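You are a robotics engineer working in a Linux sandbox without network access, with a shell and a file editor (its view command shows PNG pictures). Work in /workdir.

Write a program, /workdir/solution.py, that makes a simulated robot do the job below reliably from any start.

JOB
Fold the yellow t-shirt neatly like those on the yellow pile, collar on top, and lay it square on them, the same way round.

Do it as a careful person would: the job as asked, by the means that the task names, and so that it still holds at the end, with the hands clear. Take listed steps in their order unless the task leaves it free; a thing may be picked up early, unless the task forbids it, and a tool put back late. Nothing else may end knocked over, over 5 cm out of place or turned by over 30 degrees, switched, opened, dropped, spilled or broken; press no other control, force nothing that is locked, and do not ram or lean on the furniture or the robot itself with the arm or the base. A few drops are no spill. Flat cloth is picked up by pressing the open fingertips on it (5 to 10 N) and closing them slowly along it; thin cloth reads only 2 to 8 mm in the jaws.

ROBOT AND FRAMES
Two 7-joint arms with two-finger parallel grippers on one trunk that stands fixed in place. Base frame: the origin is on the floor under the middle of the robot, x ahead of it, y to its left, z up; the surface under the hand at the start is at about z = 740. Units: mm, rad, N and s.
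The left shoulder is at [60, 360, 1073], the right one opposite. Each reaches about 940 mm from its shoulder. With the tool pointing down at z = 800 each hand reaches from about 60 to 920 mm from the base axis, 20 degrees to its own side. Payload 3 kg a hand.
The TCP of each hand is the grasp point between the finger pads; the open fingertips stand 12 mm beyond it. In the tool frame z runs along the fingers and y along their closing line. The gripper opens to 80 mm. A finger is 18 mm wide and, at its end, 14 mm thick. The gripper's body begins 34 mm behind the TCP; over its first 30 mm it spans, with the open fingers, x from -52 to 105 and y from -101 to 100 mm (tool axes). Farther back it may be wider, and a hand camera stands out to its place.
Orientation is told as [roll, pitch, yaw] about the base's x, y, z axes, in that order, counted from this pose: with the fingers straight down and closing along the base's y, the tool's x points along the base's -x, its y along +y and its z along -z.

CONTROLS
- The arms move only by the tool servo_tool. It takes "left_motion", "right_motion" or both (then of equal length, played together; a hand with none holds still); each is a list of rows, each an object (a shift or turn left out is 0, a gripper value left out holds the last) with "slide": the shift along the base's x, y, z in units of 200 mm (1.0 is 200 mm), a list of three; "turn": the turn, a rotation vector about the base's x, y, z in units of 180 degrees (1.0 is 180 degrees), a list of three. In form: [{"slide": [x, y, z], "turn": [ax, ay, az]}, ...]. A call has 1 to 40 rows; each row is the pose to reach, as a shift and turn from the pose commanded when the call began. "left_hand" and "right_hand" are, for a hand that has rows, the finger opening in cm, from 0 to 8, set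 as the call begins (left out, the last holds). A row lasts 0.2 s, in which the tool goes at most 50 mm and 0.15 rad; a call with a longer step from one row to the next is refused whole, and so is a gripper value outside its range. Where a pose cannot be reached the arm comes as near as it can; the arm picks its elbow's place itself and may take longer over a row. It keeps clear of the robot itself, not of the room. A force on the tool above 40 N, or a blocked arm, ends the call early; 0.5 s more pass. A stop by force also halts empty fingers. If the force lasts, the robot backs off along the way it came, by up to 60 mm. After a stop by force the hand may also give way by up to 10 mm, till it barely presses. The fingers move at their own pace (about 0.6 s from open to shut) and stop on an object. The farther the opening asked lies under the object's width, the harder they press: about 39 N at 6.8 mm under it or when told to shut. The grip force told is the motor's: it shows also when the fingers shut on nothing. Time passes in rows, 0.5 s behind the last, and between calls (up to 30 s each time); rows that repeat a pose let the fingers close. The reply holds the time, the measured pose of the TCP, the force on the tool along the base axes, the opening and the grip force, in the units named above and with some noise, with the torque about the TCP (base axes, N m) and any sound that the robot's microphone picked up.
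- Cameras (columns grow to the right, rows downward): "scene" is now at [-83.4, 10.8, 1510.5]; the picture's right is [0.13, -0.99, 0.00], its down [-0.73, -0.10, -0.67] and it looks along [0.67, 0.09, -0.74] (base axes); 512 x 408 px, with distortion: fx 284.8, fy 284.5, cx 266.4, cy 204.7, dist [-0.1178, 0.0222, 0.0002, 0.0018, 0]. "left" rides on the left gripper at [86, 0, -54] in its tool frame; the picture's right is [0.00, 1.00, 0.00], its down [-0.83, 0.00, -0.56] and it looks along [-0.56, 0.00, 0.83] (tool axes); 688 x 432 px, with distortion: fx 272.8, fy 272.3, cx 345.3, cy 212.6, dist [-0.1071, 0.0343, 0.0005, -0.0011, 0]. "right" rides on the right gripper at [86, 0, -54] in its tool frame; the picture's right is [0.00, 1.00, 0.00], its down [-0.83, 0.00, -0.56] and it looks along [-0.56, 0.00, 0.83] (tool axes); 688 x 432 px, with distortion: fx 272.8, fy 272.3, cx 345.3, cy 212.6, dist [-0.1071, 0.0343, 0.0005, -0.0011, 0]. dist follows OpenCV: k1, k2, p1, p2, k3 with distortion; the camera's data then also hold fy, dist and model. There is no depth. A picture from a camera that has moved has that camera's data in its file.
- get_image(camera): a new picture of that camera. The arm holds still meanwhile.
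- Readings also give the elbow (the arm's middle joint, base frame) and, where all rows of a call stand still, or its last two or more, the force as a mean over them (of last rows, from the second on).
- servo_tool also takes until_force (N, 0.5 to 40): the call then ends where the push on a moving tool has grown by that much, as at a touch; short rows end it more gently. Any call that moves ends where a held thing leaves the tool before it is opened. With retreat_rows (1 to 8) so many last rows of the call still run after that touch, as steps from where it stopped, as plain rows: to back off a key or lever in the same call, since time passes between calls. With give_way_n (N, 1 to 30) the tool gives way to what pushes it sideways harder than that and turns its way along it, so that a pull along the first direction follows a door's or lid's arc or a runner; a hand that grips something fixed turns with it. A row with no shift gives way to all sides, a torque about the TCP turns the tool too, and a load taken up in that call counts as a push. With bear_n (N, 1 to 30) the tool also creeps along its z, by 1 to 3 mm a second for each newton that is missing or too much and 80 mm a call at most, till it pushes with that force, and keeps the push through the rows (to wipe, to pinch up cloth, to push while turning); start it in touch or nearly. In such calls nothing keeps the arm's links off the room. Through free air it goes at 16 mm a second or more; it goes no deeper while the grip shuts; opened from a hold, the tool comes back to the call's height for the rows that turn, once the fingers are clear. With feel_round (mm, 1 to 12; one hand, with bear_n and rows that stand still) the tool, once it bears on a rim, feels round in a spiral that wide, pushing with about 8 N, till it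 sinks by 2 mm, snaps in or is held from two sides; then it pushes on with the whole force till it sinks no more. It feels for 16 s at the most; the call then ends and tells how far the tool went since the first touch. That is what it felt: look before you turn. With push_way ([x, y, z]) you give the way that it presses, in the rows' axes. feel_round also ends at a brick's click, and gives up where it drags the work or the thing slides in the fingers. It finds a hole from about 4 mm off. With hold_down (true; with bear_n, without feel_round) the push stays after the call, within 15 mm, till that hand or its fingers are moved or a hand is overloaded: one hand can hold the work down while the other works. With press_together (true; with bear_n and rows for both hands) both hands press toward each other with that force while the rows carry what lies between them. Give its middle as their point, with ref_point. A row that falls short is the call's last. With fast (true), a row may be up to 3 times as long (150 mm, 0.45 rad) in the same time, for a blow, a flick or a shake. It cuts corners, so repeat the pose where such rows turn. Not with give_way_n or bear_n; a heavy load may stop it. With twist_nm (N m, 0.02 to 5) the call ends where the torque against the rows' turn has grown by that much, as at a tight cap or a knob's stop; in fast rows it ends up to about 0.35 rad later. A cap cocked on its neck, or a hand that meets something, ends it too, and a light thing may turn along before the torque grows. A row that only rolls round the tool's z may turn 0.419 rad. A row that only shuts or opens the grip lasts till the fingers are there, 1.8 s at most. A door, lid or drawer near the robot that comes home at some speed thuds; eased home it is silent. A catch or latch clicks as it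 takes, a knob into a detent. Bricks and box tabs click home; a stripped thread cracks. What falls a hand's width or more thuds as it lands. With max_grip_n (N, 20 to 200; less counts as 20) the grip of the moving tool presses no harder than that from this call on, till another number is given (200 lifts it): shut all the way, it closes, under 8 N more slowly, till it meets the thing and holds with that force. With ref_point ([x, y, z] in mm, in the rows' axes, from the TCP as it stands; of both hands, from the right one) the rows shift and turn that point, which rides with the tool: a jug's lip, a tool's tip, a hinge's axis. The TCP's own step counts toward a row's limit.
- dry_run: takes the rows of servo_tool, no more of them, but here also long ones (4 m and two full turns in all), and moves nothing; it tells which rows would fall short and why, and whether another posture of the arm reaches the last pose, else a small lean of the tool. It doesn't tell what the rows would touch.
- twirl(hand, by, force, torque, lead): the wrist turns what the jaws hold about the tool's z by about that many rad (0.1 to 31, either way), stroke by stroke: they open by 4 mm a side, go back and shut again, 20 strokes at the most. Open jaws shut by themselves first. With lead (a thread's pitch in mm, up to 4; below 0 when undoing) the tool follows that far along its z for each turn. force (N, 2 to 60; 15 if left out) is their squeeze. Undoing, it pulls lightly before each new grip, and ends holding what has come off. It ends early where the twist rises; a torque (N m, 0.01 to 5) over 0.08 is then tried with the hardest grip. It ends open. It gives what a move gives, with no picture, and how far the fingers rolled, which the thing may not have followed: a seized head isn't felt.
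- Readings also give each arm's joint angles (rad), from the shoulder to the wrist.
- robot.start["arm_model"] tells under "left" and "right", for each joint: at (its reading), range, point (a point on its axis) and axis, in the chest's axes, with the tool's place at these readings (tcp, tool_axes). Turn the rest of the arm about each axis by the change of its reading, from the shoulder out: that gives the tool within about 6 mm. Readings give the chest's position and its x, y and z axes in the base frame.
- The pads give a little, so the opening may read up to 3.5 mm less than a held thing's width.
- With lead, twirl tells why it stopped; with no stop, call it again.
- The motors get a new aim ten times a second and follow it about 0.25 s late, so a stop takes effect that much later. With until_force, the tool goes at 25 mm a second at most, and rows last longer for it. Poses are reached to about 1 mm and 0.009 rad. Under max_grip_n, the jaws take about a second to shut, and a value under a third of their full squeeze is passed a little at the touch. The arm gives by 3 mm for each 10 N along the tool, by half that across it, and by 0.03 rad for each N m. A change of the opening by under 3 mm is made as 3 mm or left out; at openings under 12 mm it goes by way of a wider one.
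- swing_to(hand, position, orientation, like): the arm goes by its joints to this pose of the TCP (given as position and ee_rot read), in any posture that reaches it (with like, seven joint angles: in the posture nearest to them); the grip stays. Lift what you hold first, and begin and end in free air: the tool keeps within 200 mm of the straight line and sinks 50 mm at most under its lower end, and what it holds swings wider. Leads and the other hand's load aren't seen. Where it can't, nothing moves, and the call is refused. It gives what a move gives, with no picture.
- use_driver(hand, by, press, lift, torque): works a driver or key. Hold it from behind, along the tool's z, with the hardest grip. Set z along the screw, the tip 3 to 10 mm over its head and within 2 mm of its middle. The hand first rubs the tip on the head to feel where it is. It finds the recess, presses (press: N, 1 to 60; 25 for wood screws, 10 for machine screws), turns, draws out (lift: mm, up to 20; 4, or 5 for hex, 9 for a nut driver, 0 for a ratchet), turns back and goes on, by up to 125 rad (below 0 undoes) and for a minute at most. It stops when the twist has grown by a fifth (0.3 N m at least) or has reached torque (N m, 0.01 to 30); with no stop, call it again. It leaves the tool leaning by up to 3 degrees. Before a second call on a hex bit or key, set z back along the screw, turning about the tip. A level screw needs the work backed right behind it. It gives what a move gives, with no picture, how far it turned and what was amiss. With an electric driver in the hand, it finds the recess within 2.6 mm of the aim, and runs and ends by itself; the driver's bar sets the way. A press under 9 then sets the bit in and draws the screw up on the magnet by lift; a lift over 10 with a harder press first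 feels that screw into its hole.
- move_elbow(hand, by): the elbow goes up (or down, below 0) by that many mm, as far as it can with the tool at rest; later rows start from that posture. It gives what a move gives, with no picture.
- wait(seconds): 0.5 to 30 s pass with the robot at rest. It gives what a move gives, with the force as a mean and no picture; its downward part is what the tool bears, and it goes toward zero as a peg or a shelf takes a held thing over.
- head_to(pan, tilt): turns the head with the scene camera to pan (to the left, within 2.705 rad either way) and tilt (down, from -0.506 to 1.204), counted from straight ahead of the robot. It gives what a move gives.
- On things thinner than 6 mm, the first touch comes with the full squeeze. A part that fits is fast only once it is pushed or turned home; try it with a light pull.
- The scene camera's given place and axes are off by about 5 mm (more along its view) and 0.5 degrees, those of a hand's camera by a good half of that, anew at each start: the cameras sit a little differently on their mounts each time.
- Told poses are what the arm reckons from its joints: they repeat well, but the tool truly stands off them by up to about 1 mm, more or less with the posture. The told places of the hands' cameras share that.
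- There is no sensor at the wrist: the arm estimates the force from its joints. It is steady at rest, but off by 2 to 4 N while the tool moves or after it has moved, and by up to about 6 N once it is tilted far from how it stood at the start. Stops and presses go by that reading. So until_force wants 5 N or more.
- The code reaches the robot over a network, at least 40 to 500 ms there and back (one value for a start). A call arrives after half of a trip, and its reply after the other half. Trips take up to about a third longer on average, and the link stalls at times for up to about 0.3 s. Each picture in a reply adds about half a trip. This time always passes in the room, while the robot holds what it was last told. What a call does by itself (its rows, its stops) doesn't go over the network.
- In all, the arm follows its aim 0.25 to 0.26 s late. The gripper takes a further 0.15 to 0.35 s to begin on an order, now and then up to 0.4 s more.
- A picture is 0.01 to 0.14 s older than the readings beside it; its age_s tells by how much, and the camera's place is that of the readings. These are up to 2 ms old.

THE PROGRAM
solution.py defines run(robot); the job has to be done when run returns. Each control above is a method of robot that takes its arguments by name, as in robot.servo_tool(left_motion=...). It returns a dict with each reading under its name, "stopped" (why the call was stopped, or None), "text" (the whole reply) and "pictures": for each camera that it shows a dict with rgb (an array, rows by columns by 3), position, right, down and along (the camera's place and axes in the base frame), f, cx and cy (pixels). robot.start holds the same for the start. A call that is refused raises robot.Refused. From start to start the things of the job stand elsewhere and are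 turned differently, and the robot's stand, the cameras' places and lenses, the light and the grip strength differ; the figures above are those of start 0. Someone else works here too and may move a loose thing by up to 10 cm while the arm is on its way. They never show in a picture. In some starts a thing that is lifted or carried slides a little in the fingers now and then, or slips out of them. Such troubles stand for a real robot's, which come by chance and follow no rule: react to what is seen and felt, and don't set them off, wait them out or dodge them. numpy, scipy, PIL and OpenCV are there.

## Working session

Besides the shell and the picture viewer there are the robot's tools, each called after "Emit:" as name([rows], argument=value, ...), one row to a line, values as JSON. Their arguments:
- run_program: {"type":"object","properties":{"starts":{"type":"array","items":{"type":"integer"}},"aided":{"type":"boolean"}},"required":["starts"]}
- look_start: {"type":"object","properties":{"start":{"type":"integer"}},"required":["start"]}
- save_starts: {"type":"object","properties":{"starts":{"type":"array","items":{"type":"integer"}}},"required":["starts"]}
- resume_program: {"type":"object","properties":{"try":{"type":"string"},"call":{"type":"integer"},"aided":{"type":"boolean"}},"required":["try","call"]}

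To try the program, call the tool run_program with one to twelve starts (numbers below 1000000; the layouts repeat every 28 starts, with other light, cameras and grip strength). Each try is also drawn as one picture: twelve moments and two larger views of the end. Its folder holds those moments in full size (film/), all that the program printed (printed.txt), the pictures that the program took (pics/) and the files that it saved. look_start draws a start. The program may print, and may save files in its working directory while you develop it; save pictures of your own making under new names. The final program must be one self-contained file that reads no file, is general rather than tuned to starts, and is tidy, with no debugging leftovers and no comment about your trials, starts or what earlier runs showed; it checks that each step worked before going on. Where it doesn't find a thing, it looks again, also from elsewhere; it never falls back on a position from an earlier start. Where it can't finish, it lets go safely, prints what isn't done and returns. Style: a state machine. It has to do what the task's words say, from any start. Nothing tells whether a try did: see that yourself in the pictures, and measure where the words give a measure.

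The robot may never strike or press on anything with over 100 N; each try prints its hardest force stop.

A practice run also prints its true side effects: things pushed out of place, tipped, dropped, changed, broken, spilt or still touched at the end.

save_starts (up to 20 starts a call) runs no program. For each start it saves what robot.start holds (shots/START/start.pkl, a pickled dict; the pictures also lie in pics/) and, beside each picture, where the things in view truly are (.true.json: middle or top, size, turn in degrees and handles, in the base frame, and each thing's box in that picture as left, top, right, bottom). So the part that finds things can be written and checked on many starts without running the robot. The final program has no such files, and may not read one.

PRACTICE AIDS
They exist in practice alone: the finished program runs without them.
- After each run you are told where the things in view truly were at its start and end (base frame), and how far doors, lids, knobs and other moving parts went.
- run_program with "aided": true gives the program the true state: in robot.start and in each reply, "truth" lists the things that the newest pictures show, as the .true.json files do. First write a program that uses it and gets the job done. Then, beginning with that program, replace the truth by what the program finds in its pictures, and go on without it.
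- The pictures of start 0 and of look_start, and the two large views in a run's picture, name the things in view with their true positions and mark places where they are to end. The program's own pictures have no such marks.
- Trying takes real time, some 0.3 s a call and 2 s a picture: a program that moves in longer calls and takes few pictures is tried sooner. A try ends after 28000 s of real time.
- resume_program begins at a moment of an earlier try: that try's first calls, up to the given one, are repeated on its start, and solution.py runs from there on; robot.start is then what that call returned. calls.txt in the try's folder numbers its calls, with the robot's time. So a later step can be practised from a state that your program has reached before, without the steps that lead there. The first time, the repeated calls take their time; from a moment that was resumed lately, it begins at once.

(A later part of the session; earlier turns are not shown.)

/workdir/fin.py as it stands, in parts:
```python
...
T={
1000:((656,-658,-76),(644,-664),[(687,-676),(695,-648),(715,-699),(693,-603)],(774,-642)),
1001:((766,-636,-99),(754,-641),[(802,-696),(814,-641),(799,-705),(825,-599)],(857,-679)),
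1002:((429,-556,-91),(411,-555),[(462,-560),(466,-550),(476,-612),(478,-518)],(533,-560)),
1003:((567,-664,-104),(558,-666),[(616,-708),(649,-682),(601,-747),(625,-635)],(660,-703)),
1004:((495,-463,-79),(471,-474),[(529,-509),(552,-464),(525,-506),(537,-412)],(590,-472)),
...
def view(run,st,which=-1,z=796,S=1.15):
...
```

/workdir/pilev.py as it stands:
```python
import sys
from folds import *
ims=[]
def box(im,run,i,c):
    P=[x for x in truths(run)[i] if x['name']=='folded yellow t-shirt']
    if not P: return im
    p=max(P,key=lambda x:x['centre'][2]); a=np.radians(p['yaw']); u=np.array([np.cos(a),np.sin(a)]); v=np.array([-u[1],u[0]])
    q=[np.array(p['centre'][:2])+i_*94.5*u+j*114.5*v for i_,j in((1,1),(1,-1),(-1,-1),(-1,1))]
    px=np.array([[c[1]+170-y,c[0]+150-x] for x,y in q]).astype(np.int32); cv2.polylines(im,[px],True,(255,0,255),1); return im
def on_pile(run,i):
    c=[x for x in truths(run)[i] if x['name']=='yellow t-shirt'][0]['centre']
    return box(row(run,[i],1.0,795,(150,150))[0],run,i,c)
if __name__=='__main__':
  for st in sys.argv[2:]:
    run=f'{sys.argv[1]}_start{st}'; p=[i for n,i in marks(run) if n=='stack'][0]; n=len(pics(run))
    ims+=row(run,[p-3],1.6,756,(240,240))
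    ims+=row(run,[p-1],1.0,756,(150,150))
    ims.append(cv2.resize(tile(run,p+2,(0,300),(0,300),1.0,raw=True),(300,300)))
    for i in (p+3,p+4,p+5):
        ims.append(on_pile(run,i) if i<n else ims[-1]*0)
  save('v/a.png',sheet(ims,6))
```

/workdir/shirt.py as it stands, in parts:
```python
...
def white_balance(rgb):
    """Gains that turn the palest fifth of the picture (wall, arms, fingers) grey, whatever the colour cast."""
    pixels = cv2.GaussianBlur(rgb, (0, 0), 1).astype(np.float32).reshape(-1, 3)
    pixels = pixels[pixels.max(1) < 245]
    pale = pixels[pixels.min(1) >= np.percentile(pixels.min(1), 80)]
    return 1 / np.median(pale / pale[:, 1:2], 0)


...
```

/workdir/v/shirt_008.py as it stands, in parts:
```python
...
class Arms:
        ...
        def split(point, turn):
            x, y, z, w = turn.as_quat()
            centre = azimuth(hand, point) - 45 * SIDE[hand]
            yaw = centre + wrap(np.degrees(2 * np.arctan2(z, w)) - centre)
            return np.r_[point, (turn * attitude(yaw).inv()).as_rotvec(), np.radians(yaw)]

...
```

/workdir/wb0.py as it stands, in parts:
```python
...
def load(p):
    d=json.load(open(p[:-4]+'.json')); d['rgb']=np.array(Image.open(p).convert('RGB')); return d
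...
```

```bash
cd /workdir && sed -n 1,60p fin.py; echo ....; cat res.py | head -50; echo ....; cat fin_more.py | head -50
```

```text
"""Final pile pictures of an unaided run, redrawn in the frame of the pile's true top shirt."""
import sys,glob,numpy as np,cv2
from vis import *
T={
1000:((656,-658,-76),(644,-664),[(687,-676),(695,-648),(715,-699),(693,-603)],(774,-642)),
1001:((766,-636,-99),(754,-641),[(802,-696),(814,-641),(799,-705),(825,-599)],(857,-679)),
1002:((429,-556,-91),(411,-555),[(462,-560),(466,-550),(476,-612),(478,-518)],(533,-560)),
1003:((567,-664,-104),(558,-666),[(616,-708),(649,-682),(601,-747),(625,-635)],(660,-703)),
1004:((495,-463,-79),(471,-474),[(529,-509),(552,-464),(525,-506),(537,-412)],(590,-472)),
1005:((634,-652,-72),(634,-652),[(683,-666),(692,-639),(716,-692),(668,-588)],(748,-609)),
1006:((571,-613,-95),(551,-617),[(599,-638),(619,-663),(593,-682),(596,-570)],(677,-645)),
1007:((612,-529,-98),(595,-526),[(633,-561),(658,-522),(663,-585),(652,-497)],(720,-543)),
1008:((747,-584,-63),(738,-592),[(798,-596),(810,-555),(812,-621),(783,-537)],(851,-546)),
1009:((597,-540,-63),(594,-542),[(662,-529),(671,-510),(653,-565),(611,-443)],(692,-496)),
1010:((592,-649,-62),(585,-651),[(642,-651),(654,-603),(602,-654),(609,-565)],(688,-607)),
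1011:((764,-592,-114),(754,-586),[(809,-645),(838,-625),(783,-671),(812,-560)],(858,-631)),
}
try: exec(open('fin_more.py').read())
except FileNotFoundError: pass
def view(run,st,which=-1,z=796,S=1.15):
    (x,y,yaw),mid,corners,neck=T[st]; a=np.radians(yaw+90); v=np.array([np.cos(a),np.sin(a)]); u=np.array([v[1],-v[0]]); c=np.array([x,y])
    f=sorted(glob.glob(f'runs/{run}_start{st}/pics/*_right.png'),key=lambda p:int(p.split('/')[-1].split('_')[0]))[which]; cam=load(f)
    V,U=np.meshgrid(np.arange(160,-160,-1/S),np.arange(-135,135,1/S),indexing='ij')
    P=c+U[...,None]*u+V[...,None]*v
    uv=project(cam,np.dstack([P,np.full(U.shape,z)])).astype(np.float32)
    im=cv2.remap(cam['rgb'],uv[...,0],uv[...,1],cv2.INTER_CUBIC); im=np.clip(im*(200/np.percentile(im[...,0],90)),0,255).astype(np.uint8)
    px=lambda q:(int((q[0]+135)*S),int((160-q[1])*S)); loc=lambda q:(np.array(q)-c)@np.array([u,v]).T
    cv2.rectangle(im,px((-94.5,114.5)),px((94.5,-114.5)),(255,0,255),1)
    cv2.drawMarker(im,px(loc(neck)),(0,255,255),0,8); cv2.putText(im,str(st),(3,14),0,.5,(255,255,255),1)
    print(st,f.split('/')[-1],'middle',loc(mid).round(),'neck',loc(neck).round(),'corners',[loc(q).round().astype(int).tolist() for q in corners])
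    return im
if __name__=='__main__':
    save('v/a.png',sheet([view(sys.argv[1],int(s)) for s in sys.argv[2:]],4))
....
import sys
from pilev import *
ims=[]
for a in sys.argv[1:]:
    r,st=a.split(':'); run=f'{r}_start{st}'; pic=-1; idx=[]
    for l in open(f'runs/{run}/log.txt'):
        if l.startswith('  PIC'): pic=int(l.split()[1])
        if l.startswith('# result'): idx.append(pic)
    if idx: ims.append(on_pile(run,idx[-1]))
save('v/a.png',sheet(ims,5))
....
T.update({
1012:((613,-542,-107),(601,-541),[(632,-583),(681,-578),(596,-580),(666,-549)],(709,-593)),
1013:((593,-690,-97),(582,-690),[(628,-728),(645,-691),(634,-753),(652,-645)],(700,-715)),
1014:((636,-467,-77),(627,-472),[(676,-491),(683,-455),(725,-524),(683,-445)],(747,-432)),
1015:((438,-561,-74),(420,-570),[(489,-590),(500,-539),(488,-599),(467,-503)],(525,-559)),
1016:((624,-561,-72),(617,-569),[(676,-600),(693,-587),(685,-613),(666,-510)],(733,-528)),
1017:((772,-631,-60),(764,-642),[(783,-657),(811,-602),(850,-668),(809,-576)],(885,-597)),
1018:((676,-551,-70),(668,-551),[(727,-537),(755,-570),(735,-569),(685,-485)],(762,-517)),
1019:((684,-614,-72),(675,-615),[(737,-622),(748,-604),(755,-646),(715,-544)],(785,-578)),
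1020:((472,-418,-119),(462,-412),[(497,-419),(528,-460),(483,-493),(520,-414)],(534,-472)),
1021:((485,-672,-101),(474,-664),[(505,-661),(545,-677),(516,-738),(540,-628)],(579,-702)),
1022:((772,-655,-117),(768,-646),[(811,-701),(851,-667),(792,-716),(830,-642)],(857,-700)),
1023:((702,-516,-66),(697,-509),[(756,-503),(751,-457),(775,-539),(740,-435)],(806,-469)),
})
```

```bash
cd /workdir && cat >> fin_more.py <<'E'
T.update({
1025:((530,-538,-62),(520,-548),[(562,-547),(587,-528),(597,-567),(599,-516)],(641,-507)),
1026:((572,-475,-82),(557,-474),[(631,-502),(633,-458),(587,-482),(607,-417)],(675,-454)),
1027:((726,-575,-73),(712,-573),[(771,-572),(767,-522),(791,-593),(765,-547)],(824,-536)),
})
E
python fin.py 023 1025 1026 1027
python - <<'E'
import numpy as np, final as S
from wb0 import load
rows=[]
for n in range(2000,2060):
    ps=[load('shots/%d/pics/000_%s.png'%(n,c))['rgb'] for c in ('scene','left','right')]
    g=np.array([S.white_balance(p) for p in ps]); w=np.log(g[:,2]/g[:,0])
    rows.append((n,n%28,w.max(),w.min(),min(p.mean() for p in ps),max(p.mean() for p in ps)))
a=np.array(rows); np.set_printoptions(suppress=True)
for name,k in (('warm',-a[:,2]),('cold',a[:,3]),('dark',a[:,4]),('bright',-a[:,5])):
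    print(name); print(a[np.argsort(k)[:4]].round(2))
E
cp final.py solution.py; cp solution.py solution_024.py; cp shirt.py shirt_024.py
```

```text
1025 278_right.png middle [  4. -14.] neck [ 25. 113.] corners [[23, 24], [18, 55], [57, 46], [13, 71]]
1026 191_right.png middle [ -3. -15.] neck [ -6. 105.] corners [[35, 55], [-8, 63], [9, 14], [-53, 43]]
1027 189_right.png middle [ -6. -13.] neck [ -9. 105.] corners [[10, 44], [-39, 55], [36, 57], [-15, 45]]
warm
[[2011.     23.      0.28   -0.12   72.26  100.49]
 [2019.      3.      0.25   -0.04   95.03  118.53]
 [2026.     10.      0.23   -0.     76.46   91.39]
 [2053.      9.      0.2    -0.01   75.22   83.9 ]]
cold
[[2050.      6.      0.03   -0.14  105.12  116.37]
 [2011.     23.      0.28   -0.12   72.26  100.49]
 [2016.      0.      0.     -0.11   72.82   77.31]
 [2005.     17.     -0.05   -0.11   58.1    94.77]]
dark
[[2028.     12.      0.02   -0.01   57.27   94.57]
 [2005.     17.     -0.05   -0.11   58.1    94.77]
 [2022.      6.      0.05   -0.02   62.44   85.8 ]
 [2057.     13.      0.16    0.04   62.71   90.09]]
bright
[[2009.     21.      0.09   -0.02   86.7   131.89]
 [2004.     16.      0.15    0.11  102.16  120.58]
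 [2034.     18.      0.     -0.04   87.52  119.97]
 [2047.      3.     -0.02   -0.04   76.91  119.83]]
```

View /workdir/v/a.png

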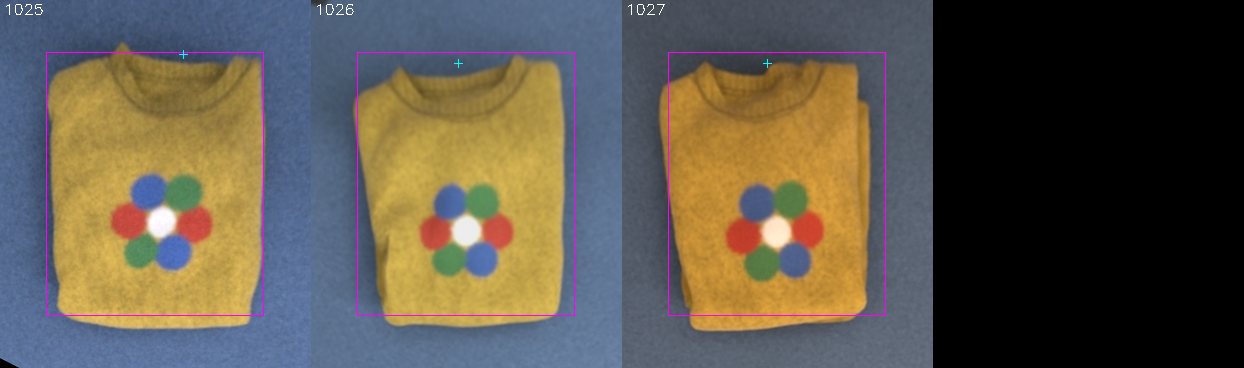

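Emit:
run_program(starts=[1024,2011,2019,2026,2050,2028,2009,1028,1030,1032,1033,1034], aided=false)

```text
start 1024: the program ran to its end; ended at 418 s after 175 calls; force stops 0; side effects: none; picture: runs/027_start1024/film.png
truly, at the start (base frame, mm): yellow t-shirt middle [704.0, 103.0, 778.0], its own corners (two of the hem, then the upper outer ends) [[685.0, 71.0, 746.0], [685.0, 130.0, 746.0], [661.0, 186.0, 746.0], [752.0, 67.0, 746.0]], the middle of its top edge [707.0, 147.0, 792.0], 18% lying open; felt basket middle [696.0, 112.0, 770.0], turned -81.0 degrees
truly, at the end (base frame, mm): yellow t-shirt middle [706.0, -667.0, 795.0], its own corners (two of the hem, then the upper outer ends) [[765.0, -671.0, 785.0], [767.0, -632.0, 785.0], [785.0, -677.0, 786.0], [727.0, -575.0, 783.0]], the middle of its top edge [823.0, -632.0, 783.0], 26% lying open; felt basket middle [695.0, 119.0, 770.0], turned -81.0 degrees; folded yellow t-shirt middle [723.0, -667.0, 771.0], turned -70.0 degrees
Done: the shirt lies folded and square on the pile, collar on top.

start 2011: the program ran to its end; ended at 429 s after 187 calls; force stops 0; side effects: none; picture: runs/027_start2011/film.png
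truly, at the start (base frame, mm): yellow t-shirt middle [559.0, 126.0, 778.0], its own corners (two of the hem, then the upper outer ends) [[529.0, 105.0, 746.0], [554.0, 158.0, 746.0], [555.0, 219.0, 746.0], [588.0, 73.0, 746.0]], the middle of its top edge [581.0, 165.0, 792.0], 18% lying open; felt basket middle [556.0, 137.0, 770.0], turned -105.0 degrees
truly, at the end (base frame, mm): yellow t-shirt middle [557.0, -666.0, 794.0], its own corners (two of the hem, then the upper outer ends) [[616.0, -715.0, 790.0], [646.0, -676.0, 790.0], [593.0, -745.0, 790.0], [629.0, -636.0, 796.0]], the middle of its top edge [658.0, -701.0, 783.0], 26% lying open; felt basket middle [559.0, 148.0, 770.0], turned -105.0 degrees; folded yellow t-shirt middle [567.0, -664.0, 771.0], turned -104.0 degrees; folded yellow t-shirt middle [563.0, -674.0, 750.0], turned -106.0 degrees
Done: the shirt lies folded and square on the pile, collar on top.

start 2019: the program ran to its end; ended at 360 s after 157 calls; force stops 0; side effects: none; picture: runs/027_start2019/film.png
truly, at the start (base frame, mm): yellow t-shirt middle [664.0, 99.0, 778.0], its own corners (two of the hem, then the upper outer ends) [[645.0, 67.0, 746.0], [646.0, 126.0, 746.0], [622.0, 182.0, 746.0], [711.0, 62.0, 746.0]], the middle of its top edge [667.0, 143.0, 792.0], 19% lying open; felt basket middle [656.0, 108.0, 770.0], turned -81.0 degrees
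truly, at the end (base frame, mm): yellow t-shirt middle [750.0, -590.0, 795.0], its own corners (two of the hem, then the upper outer ends) [[795.0, -630.0, 786.0], [829.0, -613.0, 787.0], [786.0, -673.0, 787.0], [817.0, -581.0, 795.0]], the middle of its top edge [862.0, -641.0, 783.0], 27% lying open; felt basket middle [655.0, 121.0, 770.0], turned -81.0 degrees; folded yellow t-shirt middle [764.0, -592.0, 771.0], turned -114.0 degrees; folded yellow t-shirt middle [758.0, -594.0, 750.0], turned -116.0 degrees
Done: the shirt lies folded and square on the pile, collar on top.

start 2026: the program ran to its end; ended at 395 s after 158 calls; force stops 0; side effects: none; picture: runs/027_start2026/film.png
truly, at the start (base frame, mm): yellow t-shirt middle [559.0, 246.0, 778.0], its own corners (two of the hem, then the upper outer ends) [[525.0, 231.0, 746.0], [559.0, 279.0, 746.0], [571.0, 338.0, 746.0], [578.0, 189.0, 746.0]], the middle of its top edge [586.0, 281.0, 792.0], 19% lying open; felt basket middle [557.0, 258.0, 770.0], turned -116.0 degrees
truly, at the end (base frame, mm): yellow t-shirt middle [664.0, -557.0, 795.0], its own corners (two of the hem, then the upper outer ends) [[731.0, -547.0, 789.0], [749.0, -549.0, 786.0], [748.0, -584.0, 789.0], [699.0, -496.0, 794.0]], the middle of its top edge [760.0, -529.0, 783.0], 26% lying open; felt basket middle [558.0, 261.0, 770.0], turned -115.0 degrees; folded yellow t-shirt middle [676.0, -551.0, 771.0], turned -70.0 degrees; folded yellow t-shirt middle [678.0, -557.0, 750.0], turned -72.0 degrees
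Done: the shirt lies folded and square on the pile, collar on top.

start 2050: the program ran to its end; ended at 511 s after 197 calls; force stops 0; side effects: none; picture: runs/027_start2050/film.png
truly, at the start (base frame, mm): yellow t-shirt middle [657.0, 184.0, 778.0], its own corners (two of the hem, then the upper outer ends) [[630.0, 158.0, 746.0], [647.0, 215.0, 746.0], [639.0, 275.0, 746.0], [693.0, 136.0, 746.0]], the middle of its top edge [672.0, 226.0, 792.0], 18% lying open; felt basket middle [652.0, 195.0, 770.0], turned -97.0 degrees
truly, at the end (base frame, mm): yellow t-shirt middle [624.0, -470.0, 795.0], its own corners (two of the hem, then the upper outer ends) [[684.0, -490.0, 788.0], [688.0, -442.0, 783.0], [702.0, -507.0, 783.0], [676.0, -406.0, 787.0]], the middle of its top edge [747.0, -447.0, 783.0], 28% lying open; felt basket middle [652.0, 193.0, 770.0], turned -97.0 degrees; folded yellow t-shirt middle [636.0, -467.0, 771.0], turned -77.0 degrees; folded yellow t-shirt middle [638.0, -469.0, 750.0], turned -79.0 degrees
Done: the shirt lies folded and square on the pile, collar on top.

start 2028: the program ran to its end; ended at 485 s after 190 calls; force stops 0; side effects: none; picture: runs/027_start2028/film.png
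truly, at the start (base frame, mm): yellow t-shirt middle [548.0, 305.0, 778.0], its own corners (two of the hem, then the upper outer ends) [[531.0, 272.0, 746.0], [528.0, 331.0, 746.0], [500.0, 384.0, 746.0], [598.0, 272.0, 746.0]], the middle of its top edge [548.0, 349.0, 792.0], 19% lying open; felt basket middle [539.0, 313.0, 770.0], turned -77.0 degrees
truly, at the end (base frame, mm): yellow t-shirt middle [458.0, -412.0, 795.0], its own corners (two of the hem, then the upper outer ends) [[491.0, -476.0, 792.0], [532.0, -441.0, 787.0], [472.0, -461.0, 804.0], [539.0, -369.0, 783.0]], the middle of its top edge [567.0, -473.0, 783.0], 27% lying open; felt basket middle [538.0, 318.0, 770.0], turned -77.0 degrees; folded yellow t-shirt middle [470.0, -423.0, 771.0], turned -120.0 degrees; folded yellow t-shirt middle [464.0, -421.0, 750.0], turned -122.0 degrees
Done: the shirt lies folded and square on the pile, collar on top.

start 2009: the program ran to its end; ended at 534 s after 256 calls; force stops 0; side effects: none; picture: runs/027_start2009/film.png
truly, at the start (base frame, mm): yellow t-shirt middle [643.0, 171.0, 778.0], its own corners (two of the hem, then the upper outer ends) [[627.0, 138.0, 746.0], [623.0, 198.0, 746.0], [594.0, 251.0, 746.0], [694.0, 139.0, 746.0]], the middle of its top edge [643.0, 216.0, 792.0], 19% lying open; felt basket middle [634.0, 180.0, 770.0], turned -76.0 degrees
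truly, at the end (base frame, mm): yellow t-shirt middle [751.0, -644.0, 795.0], its own corners (two of the hem, then the upper outer ends) [[823.0, -659.0, 798.0], [845.0, -677.0, 786.0], [778.0, -712.0, 789.0], [819.0, -620.0, 798.0]], the middle of its top edge [855.0, -674.0, 784.0], 25% lying open; felt basket middle [633.0, 194.0, 770.0], turned -76.0 degrees; folded yellow t-shirt middle [766.0, -636.0, 771.0], turned -99.0 degrees
Done: the shirt lies folded and square on the pile, collar on top.

start 1028: the program ran to its end; ended at 478 s after 185 calls; force stops 0; side effects: none; picture: runs/027_start1028/film.png
truly, at the start (base frame, mm): yellow t-shirt middle [585.0, 163.0, 778.0], its own corners (two of the hem, then the upper outer ends) [[551.0, 148.0, 746.0], [586.0, 196.0, 746.0], [598.0, 255.0, 746.0], [603.0, 106.0, 746.0]], the middle of its top edge [613.0, 197.0, 792.0], 18% lying open; felt basket middle [583.0, 175.0, 770.0], turned -116.0 degrees
truly, at the end (base frame, mm): yellow t-shirt middle [644.0, -665.0, 794.0], its own corners (two of the hem, then the upper outer ends) [[706.0, -689.0, 786.0], [718.0, -644.0, 786.0], [712.0, -713.0, 796.0], [688.0, -615.0, 794.0]], the middle of its top edge [766.0, -634.0, 783.0], 27% lying open; felt basket middle [586.0, 181.0, 770.0], turned -116.0 degrees; folded yellow t-shirt middle [656.0, -658.0, 771.0], turned -76.0 degrees; folded yellow t-shirt middle [658.0, -660.0, 750.0], turned -79.0 degrees
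Done: the shirt lies folded and square on the pile, collar on top.

start 1030: the program ran to its end; ended at 420 s after 161 calls; force stops 0; side effects: none; picture: runs/027_start1030/film.png
truly, at the start (base frame, mm): yellow t-shirt middle [513.0, 163.0, 778.0], its own corners (two of the hem, then the upper outer ends) [[488.0, 136.0, 746.0], [502.0, 194.0, 746.0], [490.0, 253.0, 746.0], [552.0, 117.0, 746.0]], the middle of its top edge [526.0, 205.0, 792.0], 18% lying open; felt basket middle [508.0, 174.0, 770.0], turned -93.0 degrees
truly, at the end (base frame, mm): yellow t-shirt middle [419.0, -549.0, 794.0], its own corners (two of the hem, then the upper outer ends) [[474.0, -580.0, 789.0], [490.0, -543.0, 787.0], [483.0, -612.0, 784.0], [476.0, -531.0, 793.0]], the middle of its top edge [538.0, -543.0, 783.0], 27% lying open; felt basket middle [508.0, 183.0, 770.0], turned -94.0 degrees; folded yellow t-shirt middle [429.0, -556.0, 771.0], turned -91.0 degrees; folded yellow t-shirt middle [428.0, -566.0, 750.0], turned -94.0 degrees
Done: the shirt lies folded and square on the pile, collar on top.

start 1032: the program ran to its end; ended at 927 s after 454 calls; force stops 0; side effects: none; picture: runs/027_start1032/film.png
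truly, at the start (base frame, mm): yellow t-shirt middle [594.0, 236.0, 778.0], its own corners (two of the hem, then the upper outer ends) [[584.0, 201.0, 746.0], [570.0, 259.0, 746.0], [532.0, 306.0, 746.0], [650.0, 213.0, 746.0]], the middle of its top edge [586.0, 280.0, 792.0], 18% lying open; felt basket middle [584.0, 243.0, 770.0], turned -66.0 degrees
truly, at the end (base frame, mm): yellow t-shirt middle [487.0, -462.0, 795.0], its own corners (two of the hem, then the upper outer ends) [[545.0, -481.0, 791.0], [578.0, -460.0, 783.0], [553.0, -493.0, 799.0], [543.0, -402.0, 784.0]], the middle of its top edge [610.0, -444.0, 783.0], 27% lying open; felt basket middle [582.0, 243.0, 770.0], turned -67.0 degrees; folded yellow t-shirt middle [495.0, -463.0, 771.0], turned -79.0 degrees; folded yellow t-shirt middle [497.0, -465.0, 750.0], turned -81.0 degrees
Done: the shirt lies folded and square on the pile, collar on top.

start 1033: the program ran to its end; ended at 409 s after 170 calls; force stops 0; side effects: none; picture: runs/027_start1033/film.png
truly, at the start (base frame, mm): yellow t-shirt middle [609.0, 146.0, 778.0], its own corners (two of the hem, then the upper outer ends) [[587.0, 116.0, 746.0], [594.0, 175.0, 746.0], [576.0, 233.0, 746.0], [653.0, 105.0, 746.0]], the middle of its top edge [617.0, 189.0, 792.0], 19% lying open; felt basket middle [602.0, 156.0, 770.0], turned -87.0 degrees
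truly, at the end (base frame, mm): yellow t-shirt middle [620.0, -655.0, 795.0], its own corners (two of the hem, then the upper outer ends) [[691.0, -661.0, 788.0], [700.0, -620.0, 786.0], [697.0, -692.0, 791.0], [654.0, -589.0, 795.0]], the middle of its top edge [728.0, -616.0, 783.0], 26% lying open; felt basket middle [602.0, 167.0, 770.0], turned -87.0 degrees; folded yellow t-shirt middle [634.0, -652.0, 771.0], turned -72.0 degrees; folded yellow t-shirt middle [636.0, -656.0, 750.0], turned -75.0 degrees
Done: the shirt lies folded and square on the pile, collar on top.

start 1034: the program ran to its end; ended at 423 s after 188 calls; force stops 0; side effects: none; picture: runs/027_start1034/film.png
truly, at the start (base frame, mm): yellow t-shirt middle [687.0, 131.0, 778.0], its own corners (two of the hem, then the upper outer ends) [[678.0, 95.0, 746.0], [662.0, 152.0, 746.0], [623.0, 199.0, 746.0], [743.0, 110.0, 746.0]], the middle of its top edge [678.0, 174.0, 792.0], 19% lying open; felt basket middle [677.0, 138.0, 770.0], turned -65.0 degrees
truly, at the end (base frame, mm): yellow t-shirt middle [559.0, -617.0, 794.0], its own corners (two of the hem, then the upper outer ends) [[615.0, -650.0, 784.0], [642.0, -657.0, 788.0], [607.0, -701.0, 790.0], [626.0, -587.0, 795.0]], the middle of its top edge [666.0, -637.0, 783.0], 26% lying open; felt basket middle [675.0, 138.0, 770.0], turned -64.0 degrees; folded yellow t-shirt middle [571.0, -613.0, 771.0], turned -95.0 degrees; folded yellow t-shirt middle [569.0, -626.0, 750.0], turned -97.0 degrees
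Done: the shirt lies folded and square on the pile, collar on top.
```

```bash
cd /workdir && cat >> fin_more.py <<'E'
T.update({
1024:((723,-667,-70),(706,-667),[(765,-671),(767,-632),(785,-677),(727,-575)],(823,-632)),
2011:((567,-664,-104),(557,-666),[(616,-715),(646,-676),(593,-745),(629,-636)],(658,-701)),
2019:((764,-592,-114),(750,-590),[(795,-630),(829,-613),(786,-673),(817,-581)],(862,-641)),
2026:((676,-551,-70),(664,-557),[(731,-547),(749,-549),(748,-584),(699,-496)],(760,-529)),
2050:((636,-467,-77),(624,-470),[(684,-490),(688,-442),(702,-507),(676,-406)],(747,-447)),
2028:((470,-423,-120),(458,-412),[(491,-476),(532,-441),(472,-461),(539,-369)],(567,-473)),
2009:((766,-636,-99),(751,-644),[(823,-659),(845,-677),(778,-712),(819,-620)],(855,-674)),
1028:((656,-658,-76),(644,-665),[(706,-689),(718,-644),(712,-713),(688,-615)],(766,-634)),
1030:((429,-556,-91),(419,-549),[(474,-580),(490,-543),(483,-612),(476,-531)],(538,-543)),
1032:((495,-463,-79),(487,-462),[(545,-481),(578,-460),(553,-493),(543,-402)],(610,-444)),
1033:((634,-652,-72),(620,-655),[(691,-661),(700,-620),(697,-692),(654,-589)],(728,-616)),
1034:((571,-613,-95),(559,-617),[(615,-650),(642,-657),(607,-701),(626,-587)],(666,-637)),
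})
E
L="1024 2011 2019 2026 2050 2028 2009 1028 1030 1032 1033 1034"
python fin.py 027 $L
cat > edge.py <<'E'
import sys,io,contextlib,numpy as np,cv2
from scipy import ndimage
from fin import view
S=1.15
for st in sys.argv[2:]:
    with contextlib.redirect_stdout(io.StringIO()): im=view(sys.argv[1],int(st))
    h,s,v=cv2.split(cv2.cvtColor(cv2.GaussianBlur(im,(0,0),1).astype(np.float32)/255,cv2.COLOR_RGB2HSV))
    m=(h>25)&(h<70)&(s>.45)&(v>.3); m=cv2.morphologyEx(m.astype(np.uint8),cv2.MORPH_CLOSE,np.ones((7,7)))
    m=ndimage.binary_fill_holes(m); l,n=ndimage.label(m); m=l==np.argmax(np.bincount(l.ravel())[1:])+1
    r,c=np.nonzero(m); u=c/S-135; w=160-r/S
    _,size,ang=cv2.minAreaRect(np.column_stack([u,w]).astype(np.float32))
    print(st,'edges beyond pile (mm) L %+.0f R %+.0f collar %+.0f fold %+.0f'%(-94.5-u.min(),u.max()-94.5,w.max()-114.5,-114.5-w.min()),'size %.0f x %.0f (pile 189 x 229)'%tuple(sorted(size)),'turn %.0f'%((ang+45)%90-45))
E
python edge.py 027 $L
for s in $L; do echo "$s: $(tr '\n' '|' < runs/027_start$s/printed.txt)"; done
sed -n '/def check_side/,/def return_basket/p' solution.py; cmp solution.py solution_024.py && echo same
```

```text
1024 200_right.png middle [ -6. -16.] neck [  1. 106.] corners [[18, 38], [-18, 53], [31, 55], [-85, 35]]
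2011 213_right.png middle [ 4. -9.] neck [14. 97.] corners [[38, 60], [-7, 80], [72, 45], [-42, 53]]
2019 180_right.png middle [  4. -14.] neck [  5. 109.] corners [[22, 44], [-7, 68], [65, 53], [-32, 44]]
2026 182_right.png middle [  2. -13.] neck [ 8. 86.] corners [[15, 53], [23, 69], [56, 56], [-44, 40]]
2050 223_right.png middle [  0. -12.] neck [  5. 113.] corners [[33, 42], [-13, 56], [54, 55], [-50, 53]]
2028 218_right.png middle [ -4. -16.] neck [ -5. 109.] corners [[35, 45], [-15, 63], [32, 21], [-81, 33]]
2009 282_right.png middle [ 10. -14.] neck [24. 94.] corners [[14, 60], [28, 84], [73, 24], [-24, 50]]
1028 213_right.png middle [  4. -13.] neck [  3. 113.] corners [[42, 41], [1, 64], [67, 41], [-34, 41]]
1030 188_right.png middle [ -7. -10.] neck [-15. 109.] corners [[23, 45], [-14, 61], [55, 55], [-26, 47]]
1032 484_right.png middle [-3. -8.] neck [  3. 117.] corners [[27, 46], [13, 82], [41, 51], [-51, 59]]
1033 197_right.png middle [ -1. -14.] neck [ -5. 101.] corners [[26, 51], [-10, 73], [58, 48], [-54, 38]]
1034 210_right.png middle [  5. -12.] neck [16. 97.] corners [[33, 47], [38, 75], [85, 44], [-31, 53]]
1024 edges beyond pile (mm) L -5 R -11 collar -5 fold +13 size 173 x 237 (pile 189 x 229) turn 0
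2011 edges beyond pile (mm) L -13 R -3 collar -3 fold -2 size 174 x 223 (pile 189 x 229) turn 0
2019 edges beyond pile (mm) L -9 R -3 collar -3 fold +9 size 179 x 231 (pile 189 x 229) turn 3
2026 edges beyond pile (mm) L -6 R -3 collar -7 fold +12 size 175 x 229 (pile 189 x 229) turn 5
2050 edges beyond pile (mm) L -9 R -3 collar -1 fold +7 size 177 x 235 (pile 189 x 229) turn 0
2028 edges beyond pile (mm) L -8 R -4 collar -1 fold +3 size 177 x 230 (pile 189 x 229) turn 0
2009 edges beyond pile (mm) L -13 R +8 collar -12 fold +8 size 183 x 224 (pile 189 x 229) turn -4
1028 edges beyond pile (mm) L -9 R -6 collar -2 fold +6 size 174 x 228 (pile 189 x 229) turn 4
1030 edges beyond pile (mm) L +3 R -9 collar -1 fold +4 size 182 x 230 (pile 189 x 229) turn 1
1032 edges beyond pile (mm) L -6 R -5 collar +7 fold -2 size 175 x 231 (pile 189 x 229) turn -5
1033 edges beyond pile (mm) L -9 R -9 collar -9 fold +6 size 170 x 222 (pile 189 x 229) turn 4
1034 edges beyond pile (mm) L -6 R -3 collar -5 fold +9 size 181 x 233 (pile 189 x 229) turn 0
1024: Done: the shirt lies folded and square on the pile, collar on top.|
2011: Done: the shirt lies folded and square on the pile, collar on top.|
2019: Done: the shirt lies folded and square on the pile, collar on top.|
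2026: Done: the shirt lies folded and square on the pile, collar on top.|
2050: Done: the shirt lies folded and square on the pile, collar on top.|
2028: Done: the shirt lies folded and square on the pile, collar on top.|
2009: Done: the shirt lies folded and square on the pile, collar on top.|
1028: Done: the shirt lies folded and square on the pile, collar on top.|
1030: Done: the shirt lies folded and square on the pile, collar on top.|
1032: Done: the shirt lies folded and square on the pile, collar on top.|
1033: Done: the shirt lies folded and square on the pile, collar on top.|
1034: Done: the shirt lies folded and square on the pile, collar on top.|
    def check_side(self):
        """Pat the sleeve down and measure the fold."""
        shirt, side = self.shirt, self.folds[-1]
        self.arms.park("left")
        self.pat(shirt, self.cuff + np.array([[-15, -25], [-15, 5], [12, -10]]) * [side, 1], TABLE + 22)
        shirt.see(self.shirt_in(self.look("right", shirt.world([0, LENGTH / 2]), 420).plan(TABLE + 8)))
        if len(self.folds) == 1:
            crooked = (np.abs(self.fold_error(side)) > [26, 20]).any()
            return self.start_over if self.must_redo(["the first fold is off"] * int(crooked)) else self.fold_side
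        self.strip = Block(shirt.mask, shirt.angle)
        fits = 146 < shirt.width(200) < 178 and 163 < shirt.width(320) < 205 and self.strip.length > 375
        return self.start_over if self.must_redo(["the side folds are off"] * (not fits)) else self.fold_in_half

    def fold_in_half(self):
        """Fold the hem's end over onto the collar's end."""
        strip, hand = self.strip, "right"
        self.hem_level = 2 * strip.length - 476
        end = strip.world([0, self.hem_level])
        pinch = self.plan_pinch(hand, strip.world([0, 16]), strip.angle, 2.0, end)
        self.hem_hands = set()
        self.pinch({hand: pinch}, 56, thickness=14, scoop=strip.angle)
        self.swing_over({hand: at(end, TABLE + 52)}, {hand: pinch.end_yaw}, {hand: 145})
        self.let_go([hand], 44, 35 * strip.v)
        return self.check_packet

    def check_packet(self):
        """Pat the hem down and compare the folded shirt with those on the pile."""
        strip, pile = self.strip, self.pile
        self.pat(strip, [0, self.hem_level] + np.array([[0, 10], [-32, -5], [32, -5], [0, -40]]), TABLE + 30)
        self.shirt.see(self.shirt_in(self.look("right", strip.world([0, 0.75 * strip.length]), 360).plan(TABLE + 16)))
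        self.packet = packet = Block(self.shirt.mask, strip.angle)
        tests = {"it is too narrow or too wide": not -16 < packet.width - pile.width < 22,
                 "it is too short or too long": not -20 < packet.length - pile.length < 16,
                 "it is not square": packet.sticks_out > 14 or packet.fill < 0.9}
        return self.start_over if self.must_redo([flaw for flaw, found in tests.items() if found]) else self.stack

    def stack(self):
        """Lift the folded shirt by the middle of its fold and trail it onto the pile, which turns it front up."""
        arms, packet, hand = self.arms, self.packet, "right"
        self.find_pile()
        pile = self.pile
        hang = packet.local(GRID[packet.mask])[:, 1].max() - 14
        # Close to the shoulder the fingers cannot trail, and upright fingers draw the shirt farther.
        inset = np.interp(np.linalg.norm(pile.origin - shoulder("right")[:2]), [440, 520], [30, 23])
        end = pile.world([-5, inset + (pile.length - packet.length) / 2])
        turned = wrap(pile.angle - packet.angle + 180)
        pinch = self.plan_pinch(hand, packet.world([0, 14]), packet.angle, 3.0, end, turned)
        self.hem_hands = set()
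        self.pinch({hand: pinch}, 56, thickness=26, scoop=packet.angle)
        arms.move({hand: [reaching(hand, at(pinch.point + along * hang * packet.v, TABLE + 15 + up * hang), pinch.yaw)
                          for along, up in ((0.15, 0.35), (0.4, 0.75), (0.75, 1.0), (0.8, 1.35))]}, step=30)

        def pose(along, height, lean=0):
            return leaning(hand, at(end + along * pile.v, PILE_TOP + height), pinch.yaw + turned, pile.angle, lean)

        arms.move({hand: [pose(hang + 22, hang + 45)]}, step=30, rest=4)
        arms.move({hand: [pose(hang + 12, hang - 5), pose(45, 65, 30), pose(0, 32, 30)]}, step=20, rest=1)
        self.let_go([hand], 40, -20 * pile.v)
        return self.check_pile

    def check_pile(self):
        """Pat and smooth the shirt on the pile and see whether it lies as it should."""
        self.flaws = self.flaws_on_pile()
        if CRUMPLED not in self.flaws:
            spots = [(0, 28), (-45, 30), (45, 30), (30, 120), (-30, 120), (-30, 170), (30, 170)]
            self.pat(self.pile, spots, PILE_TOP + 26)
            self.smooth(self.pile, (45, 105, 165), PILE_TOP + 26)
            self.flaws = self.flaws_on_pile()
        if self.must_redo(self.flaws):
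            return self.search
        self.stacked = True
        return self.return_basket

    def return_basket(self):
same
```

View /workdir/v/a.png

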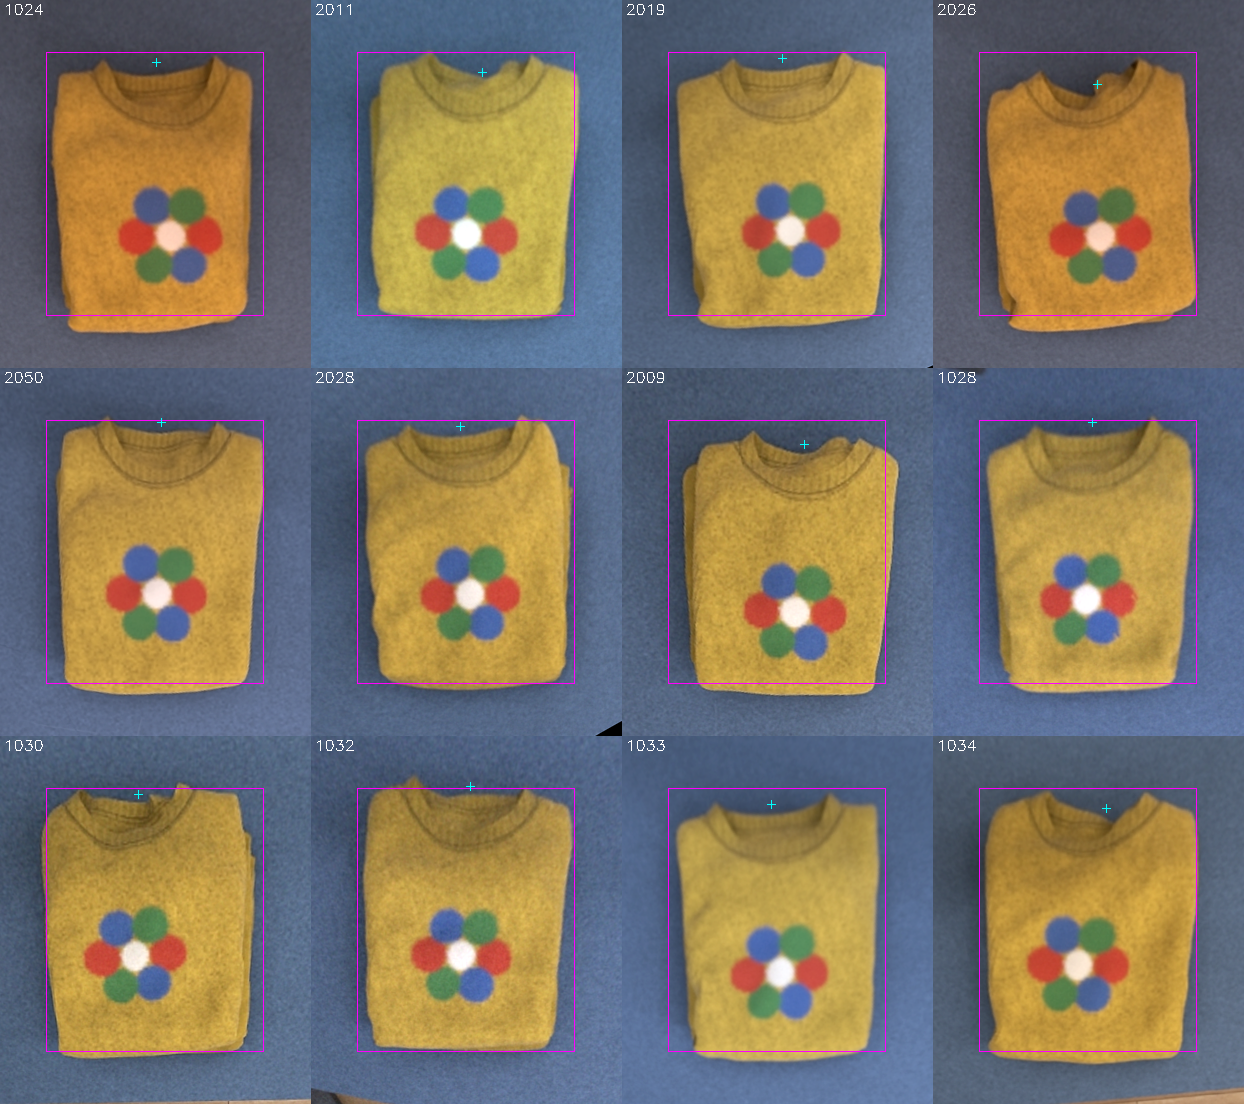

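View /workdir/runs/027_start1032/film.png

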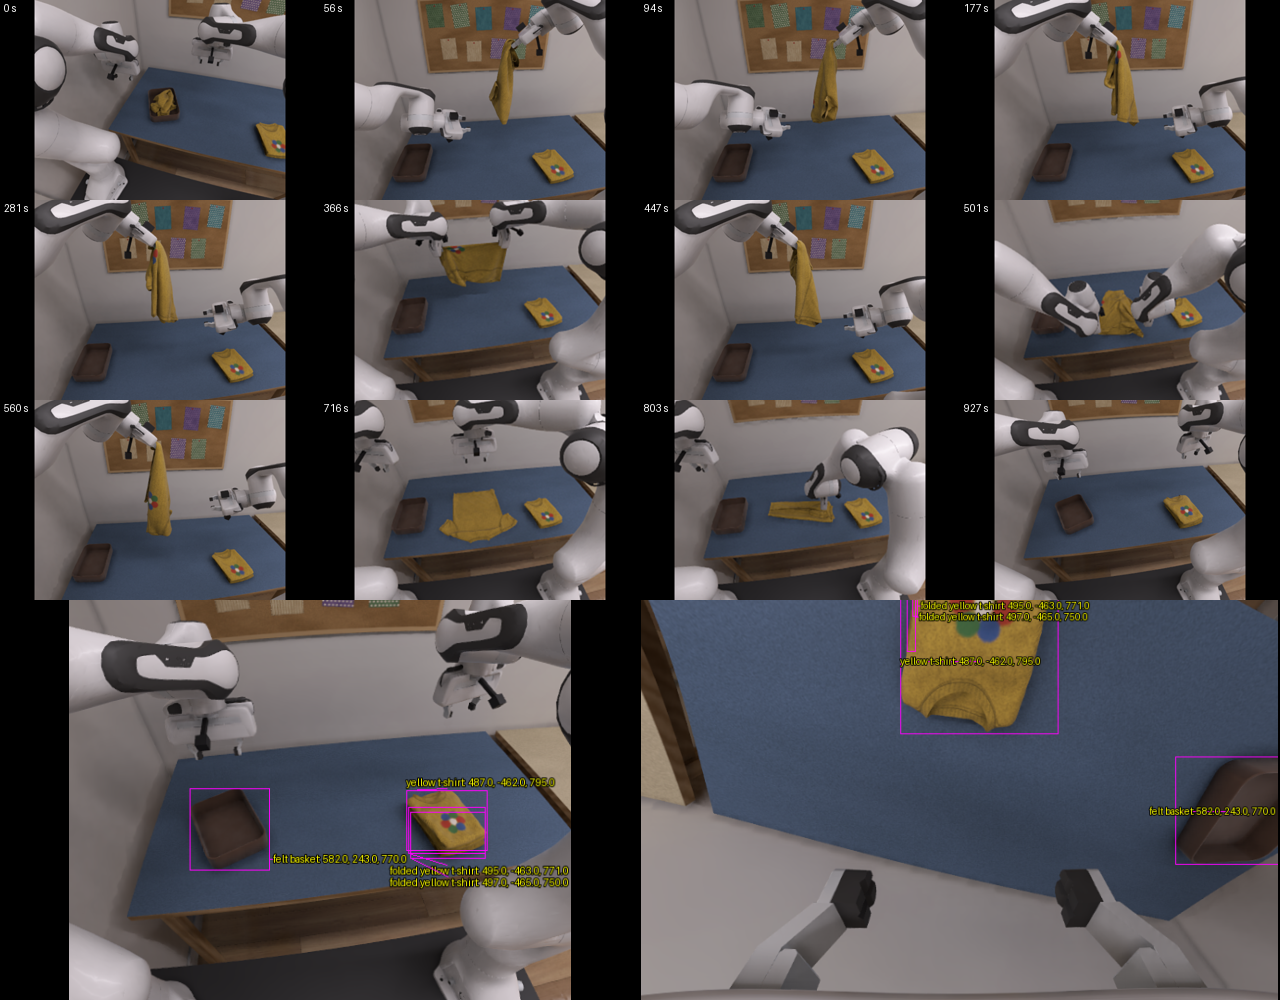

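View /workdir/runs/027_start2009/film.png

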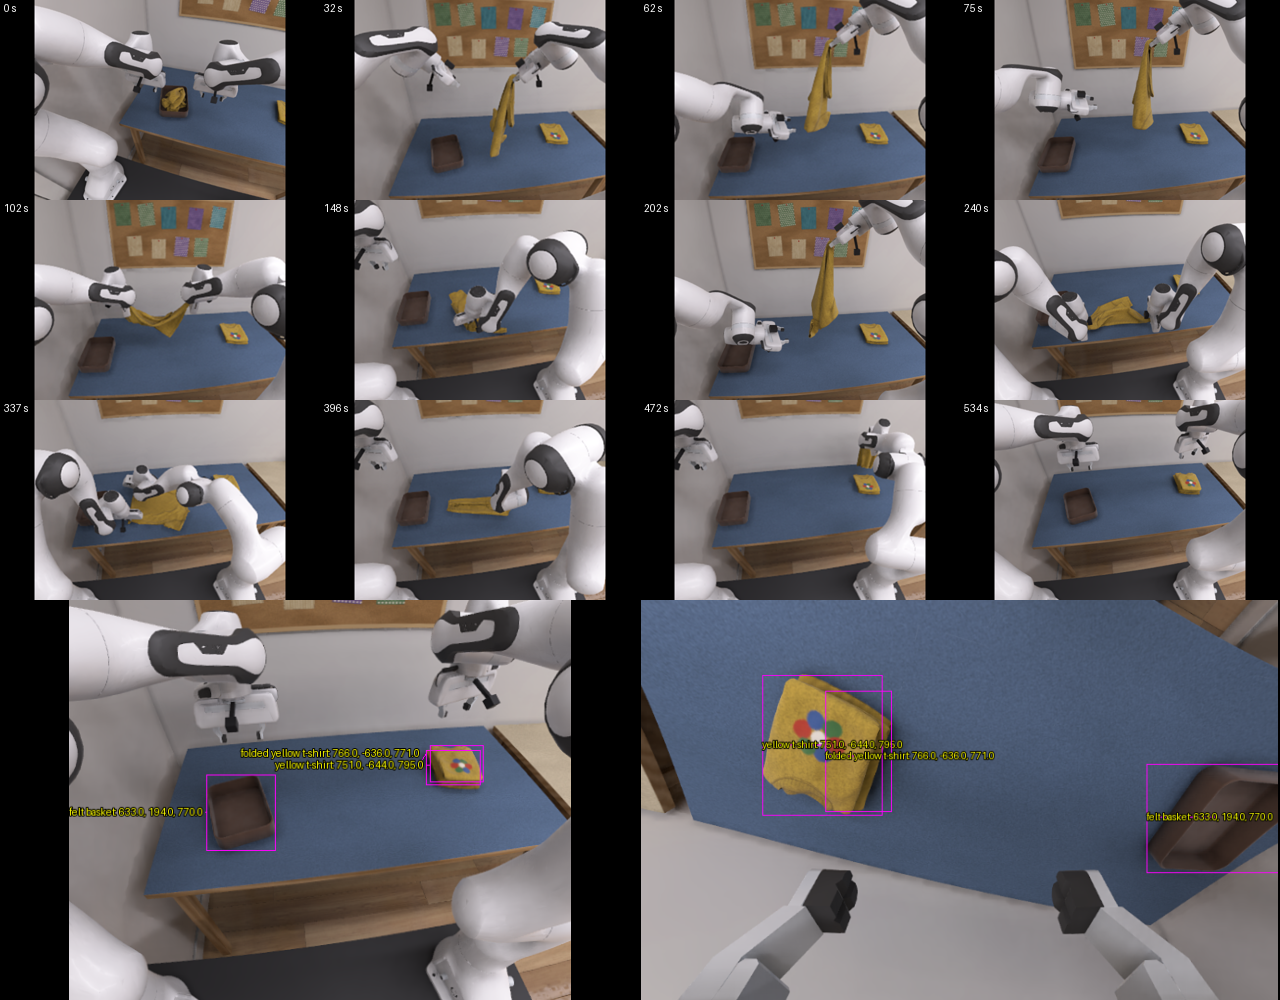

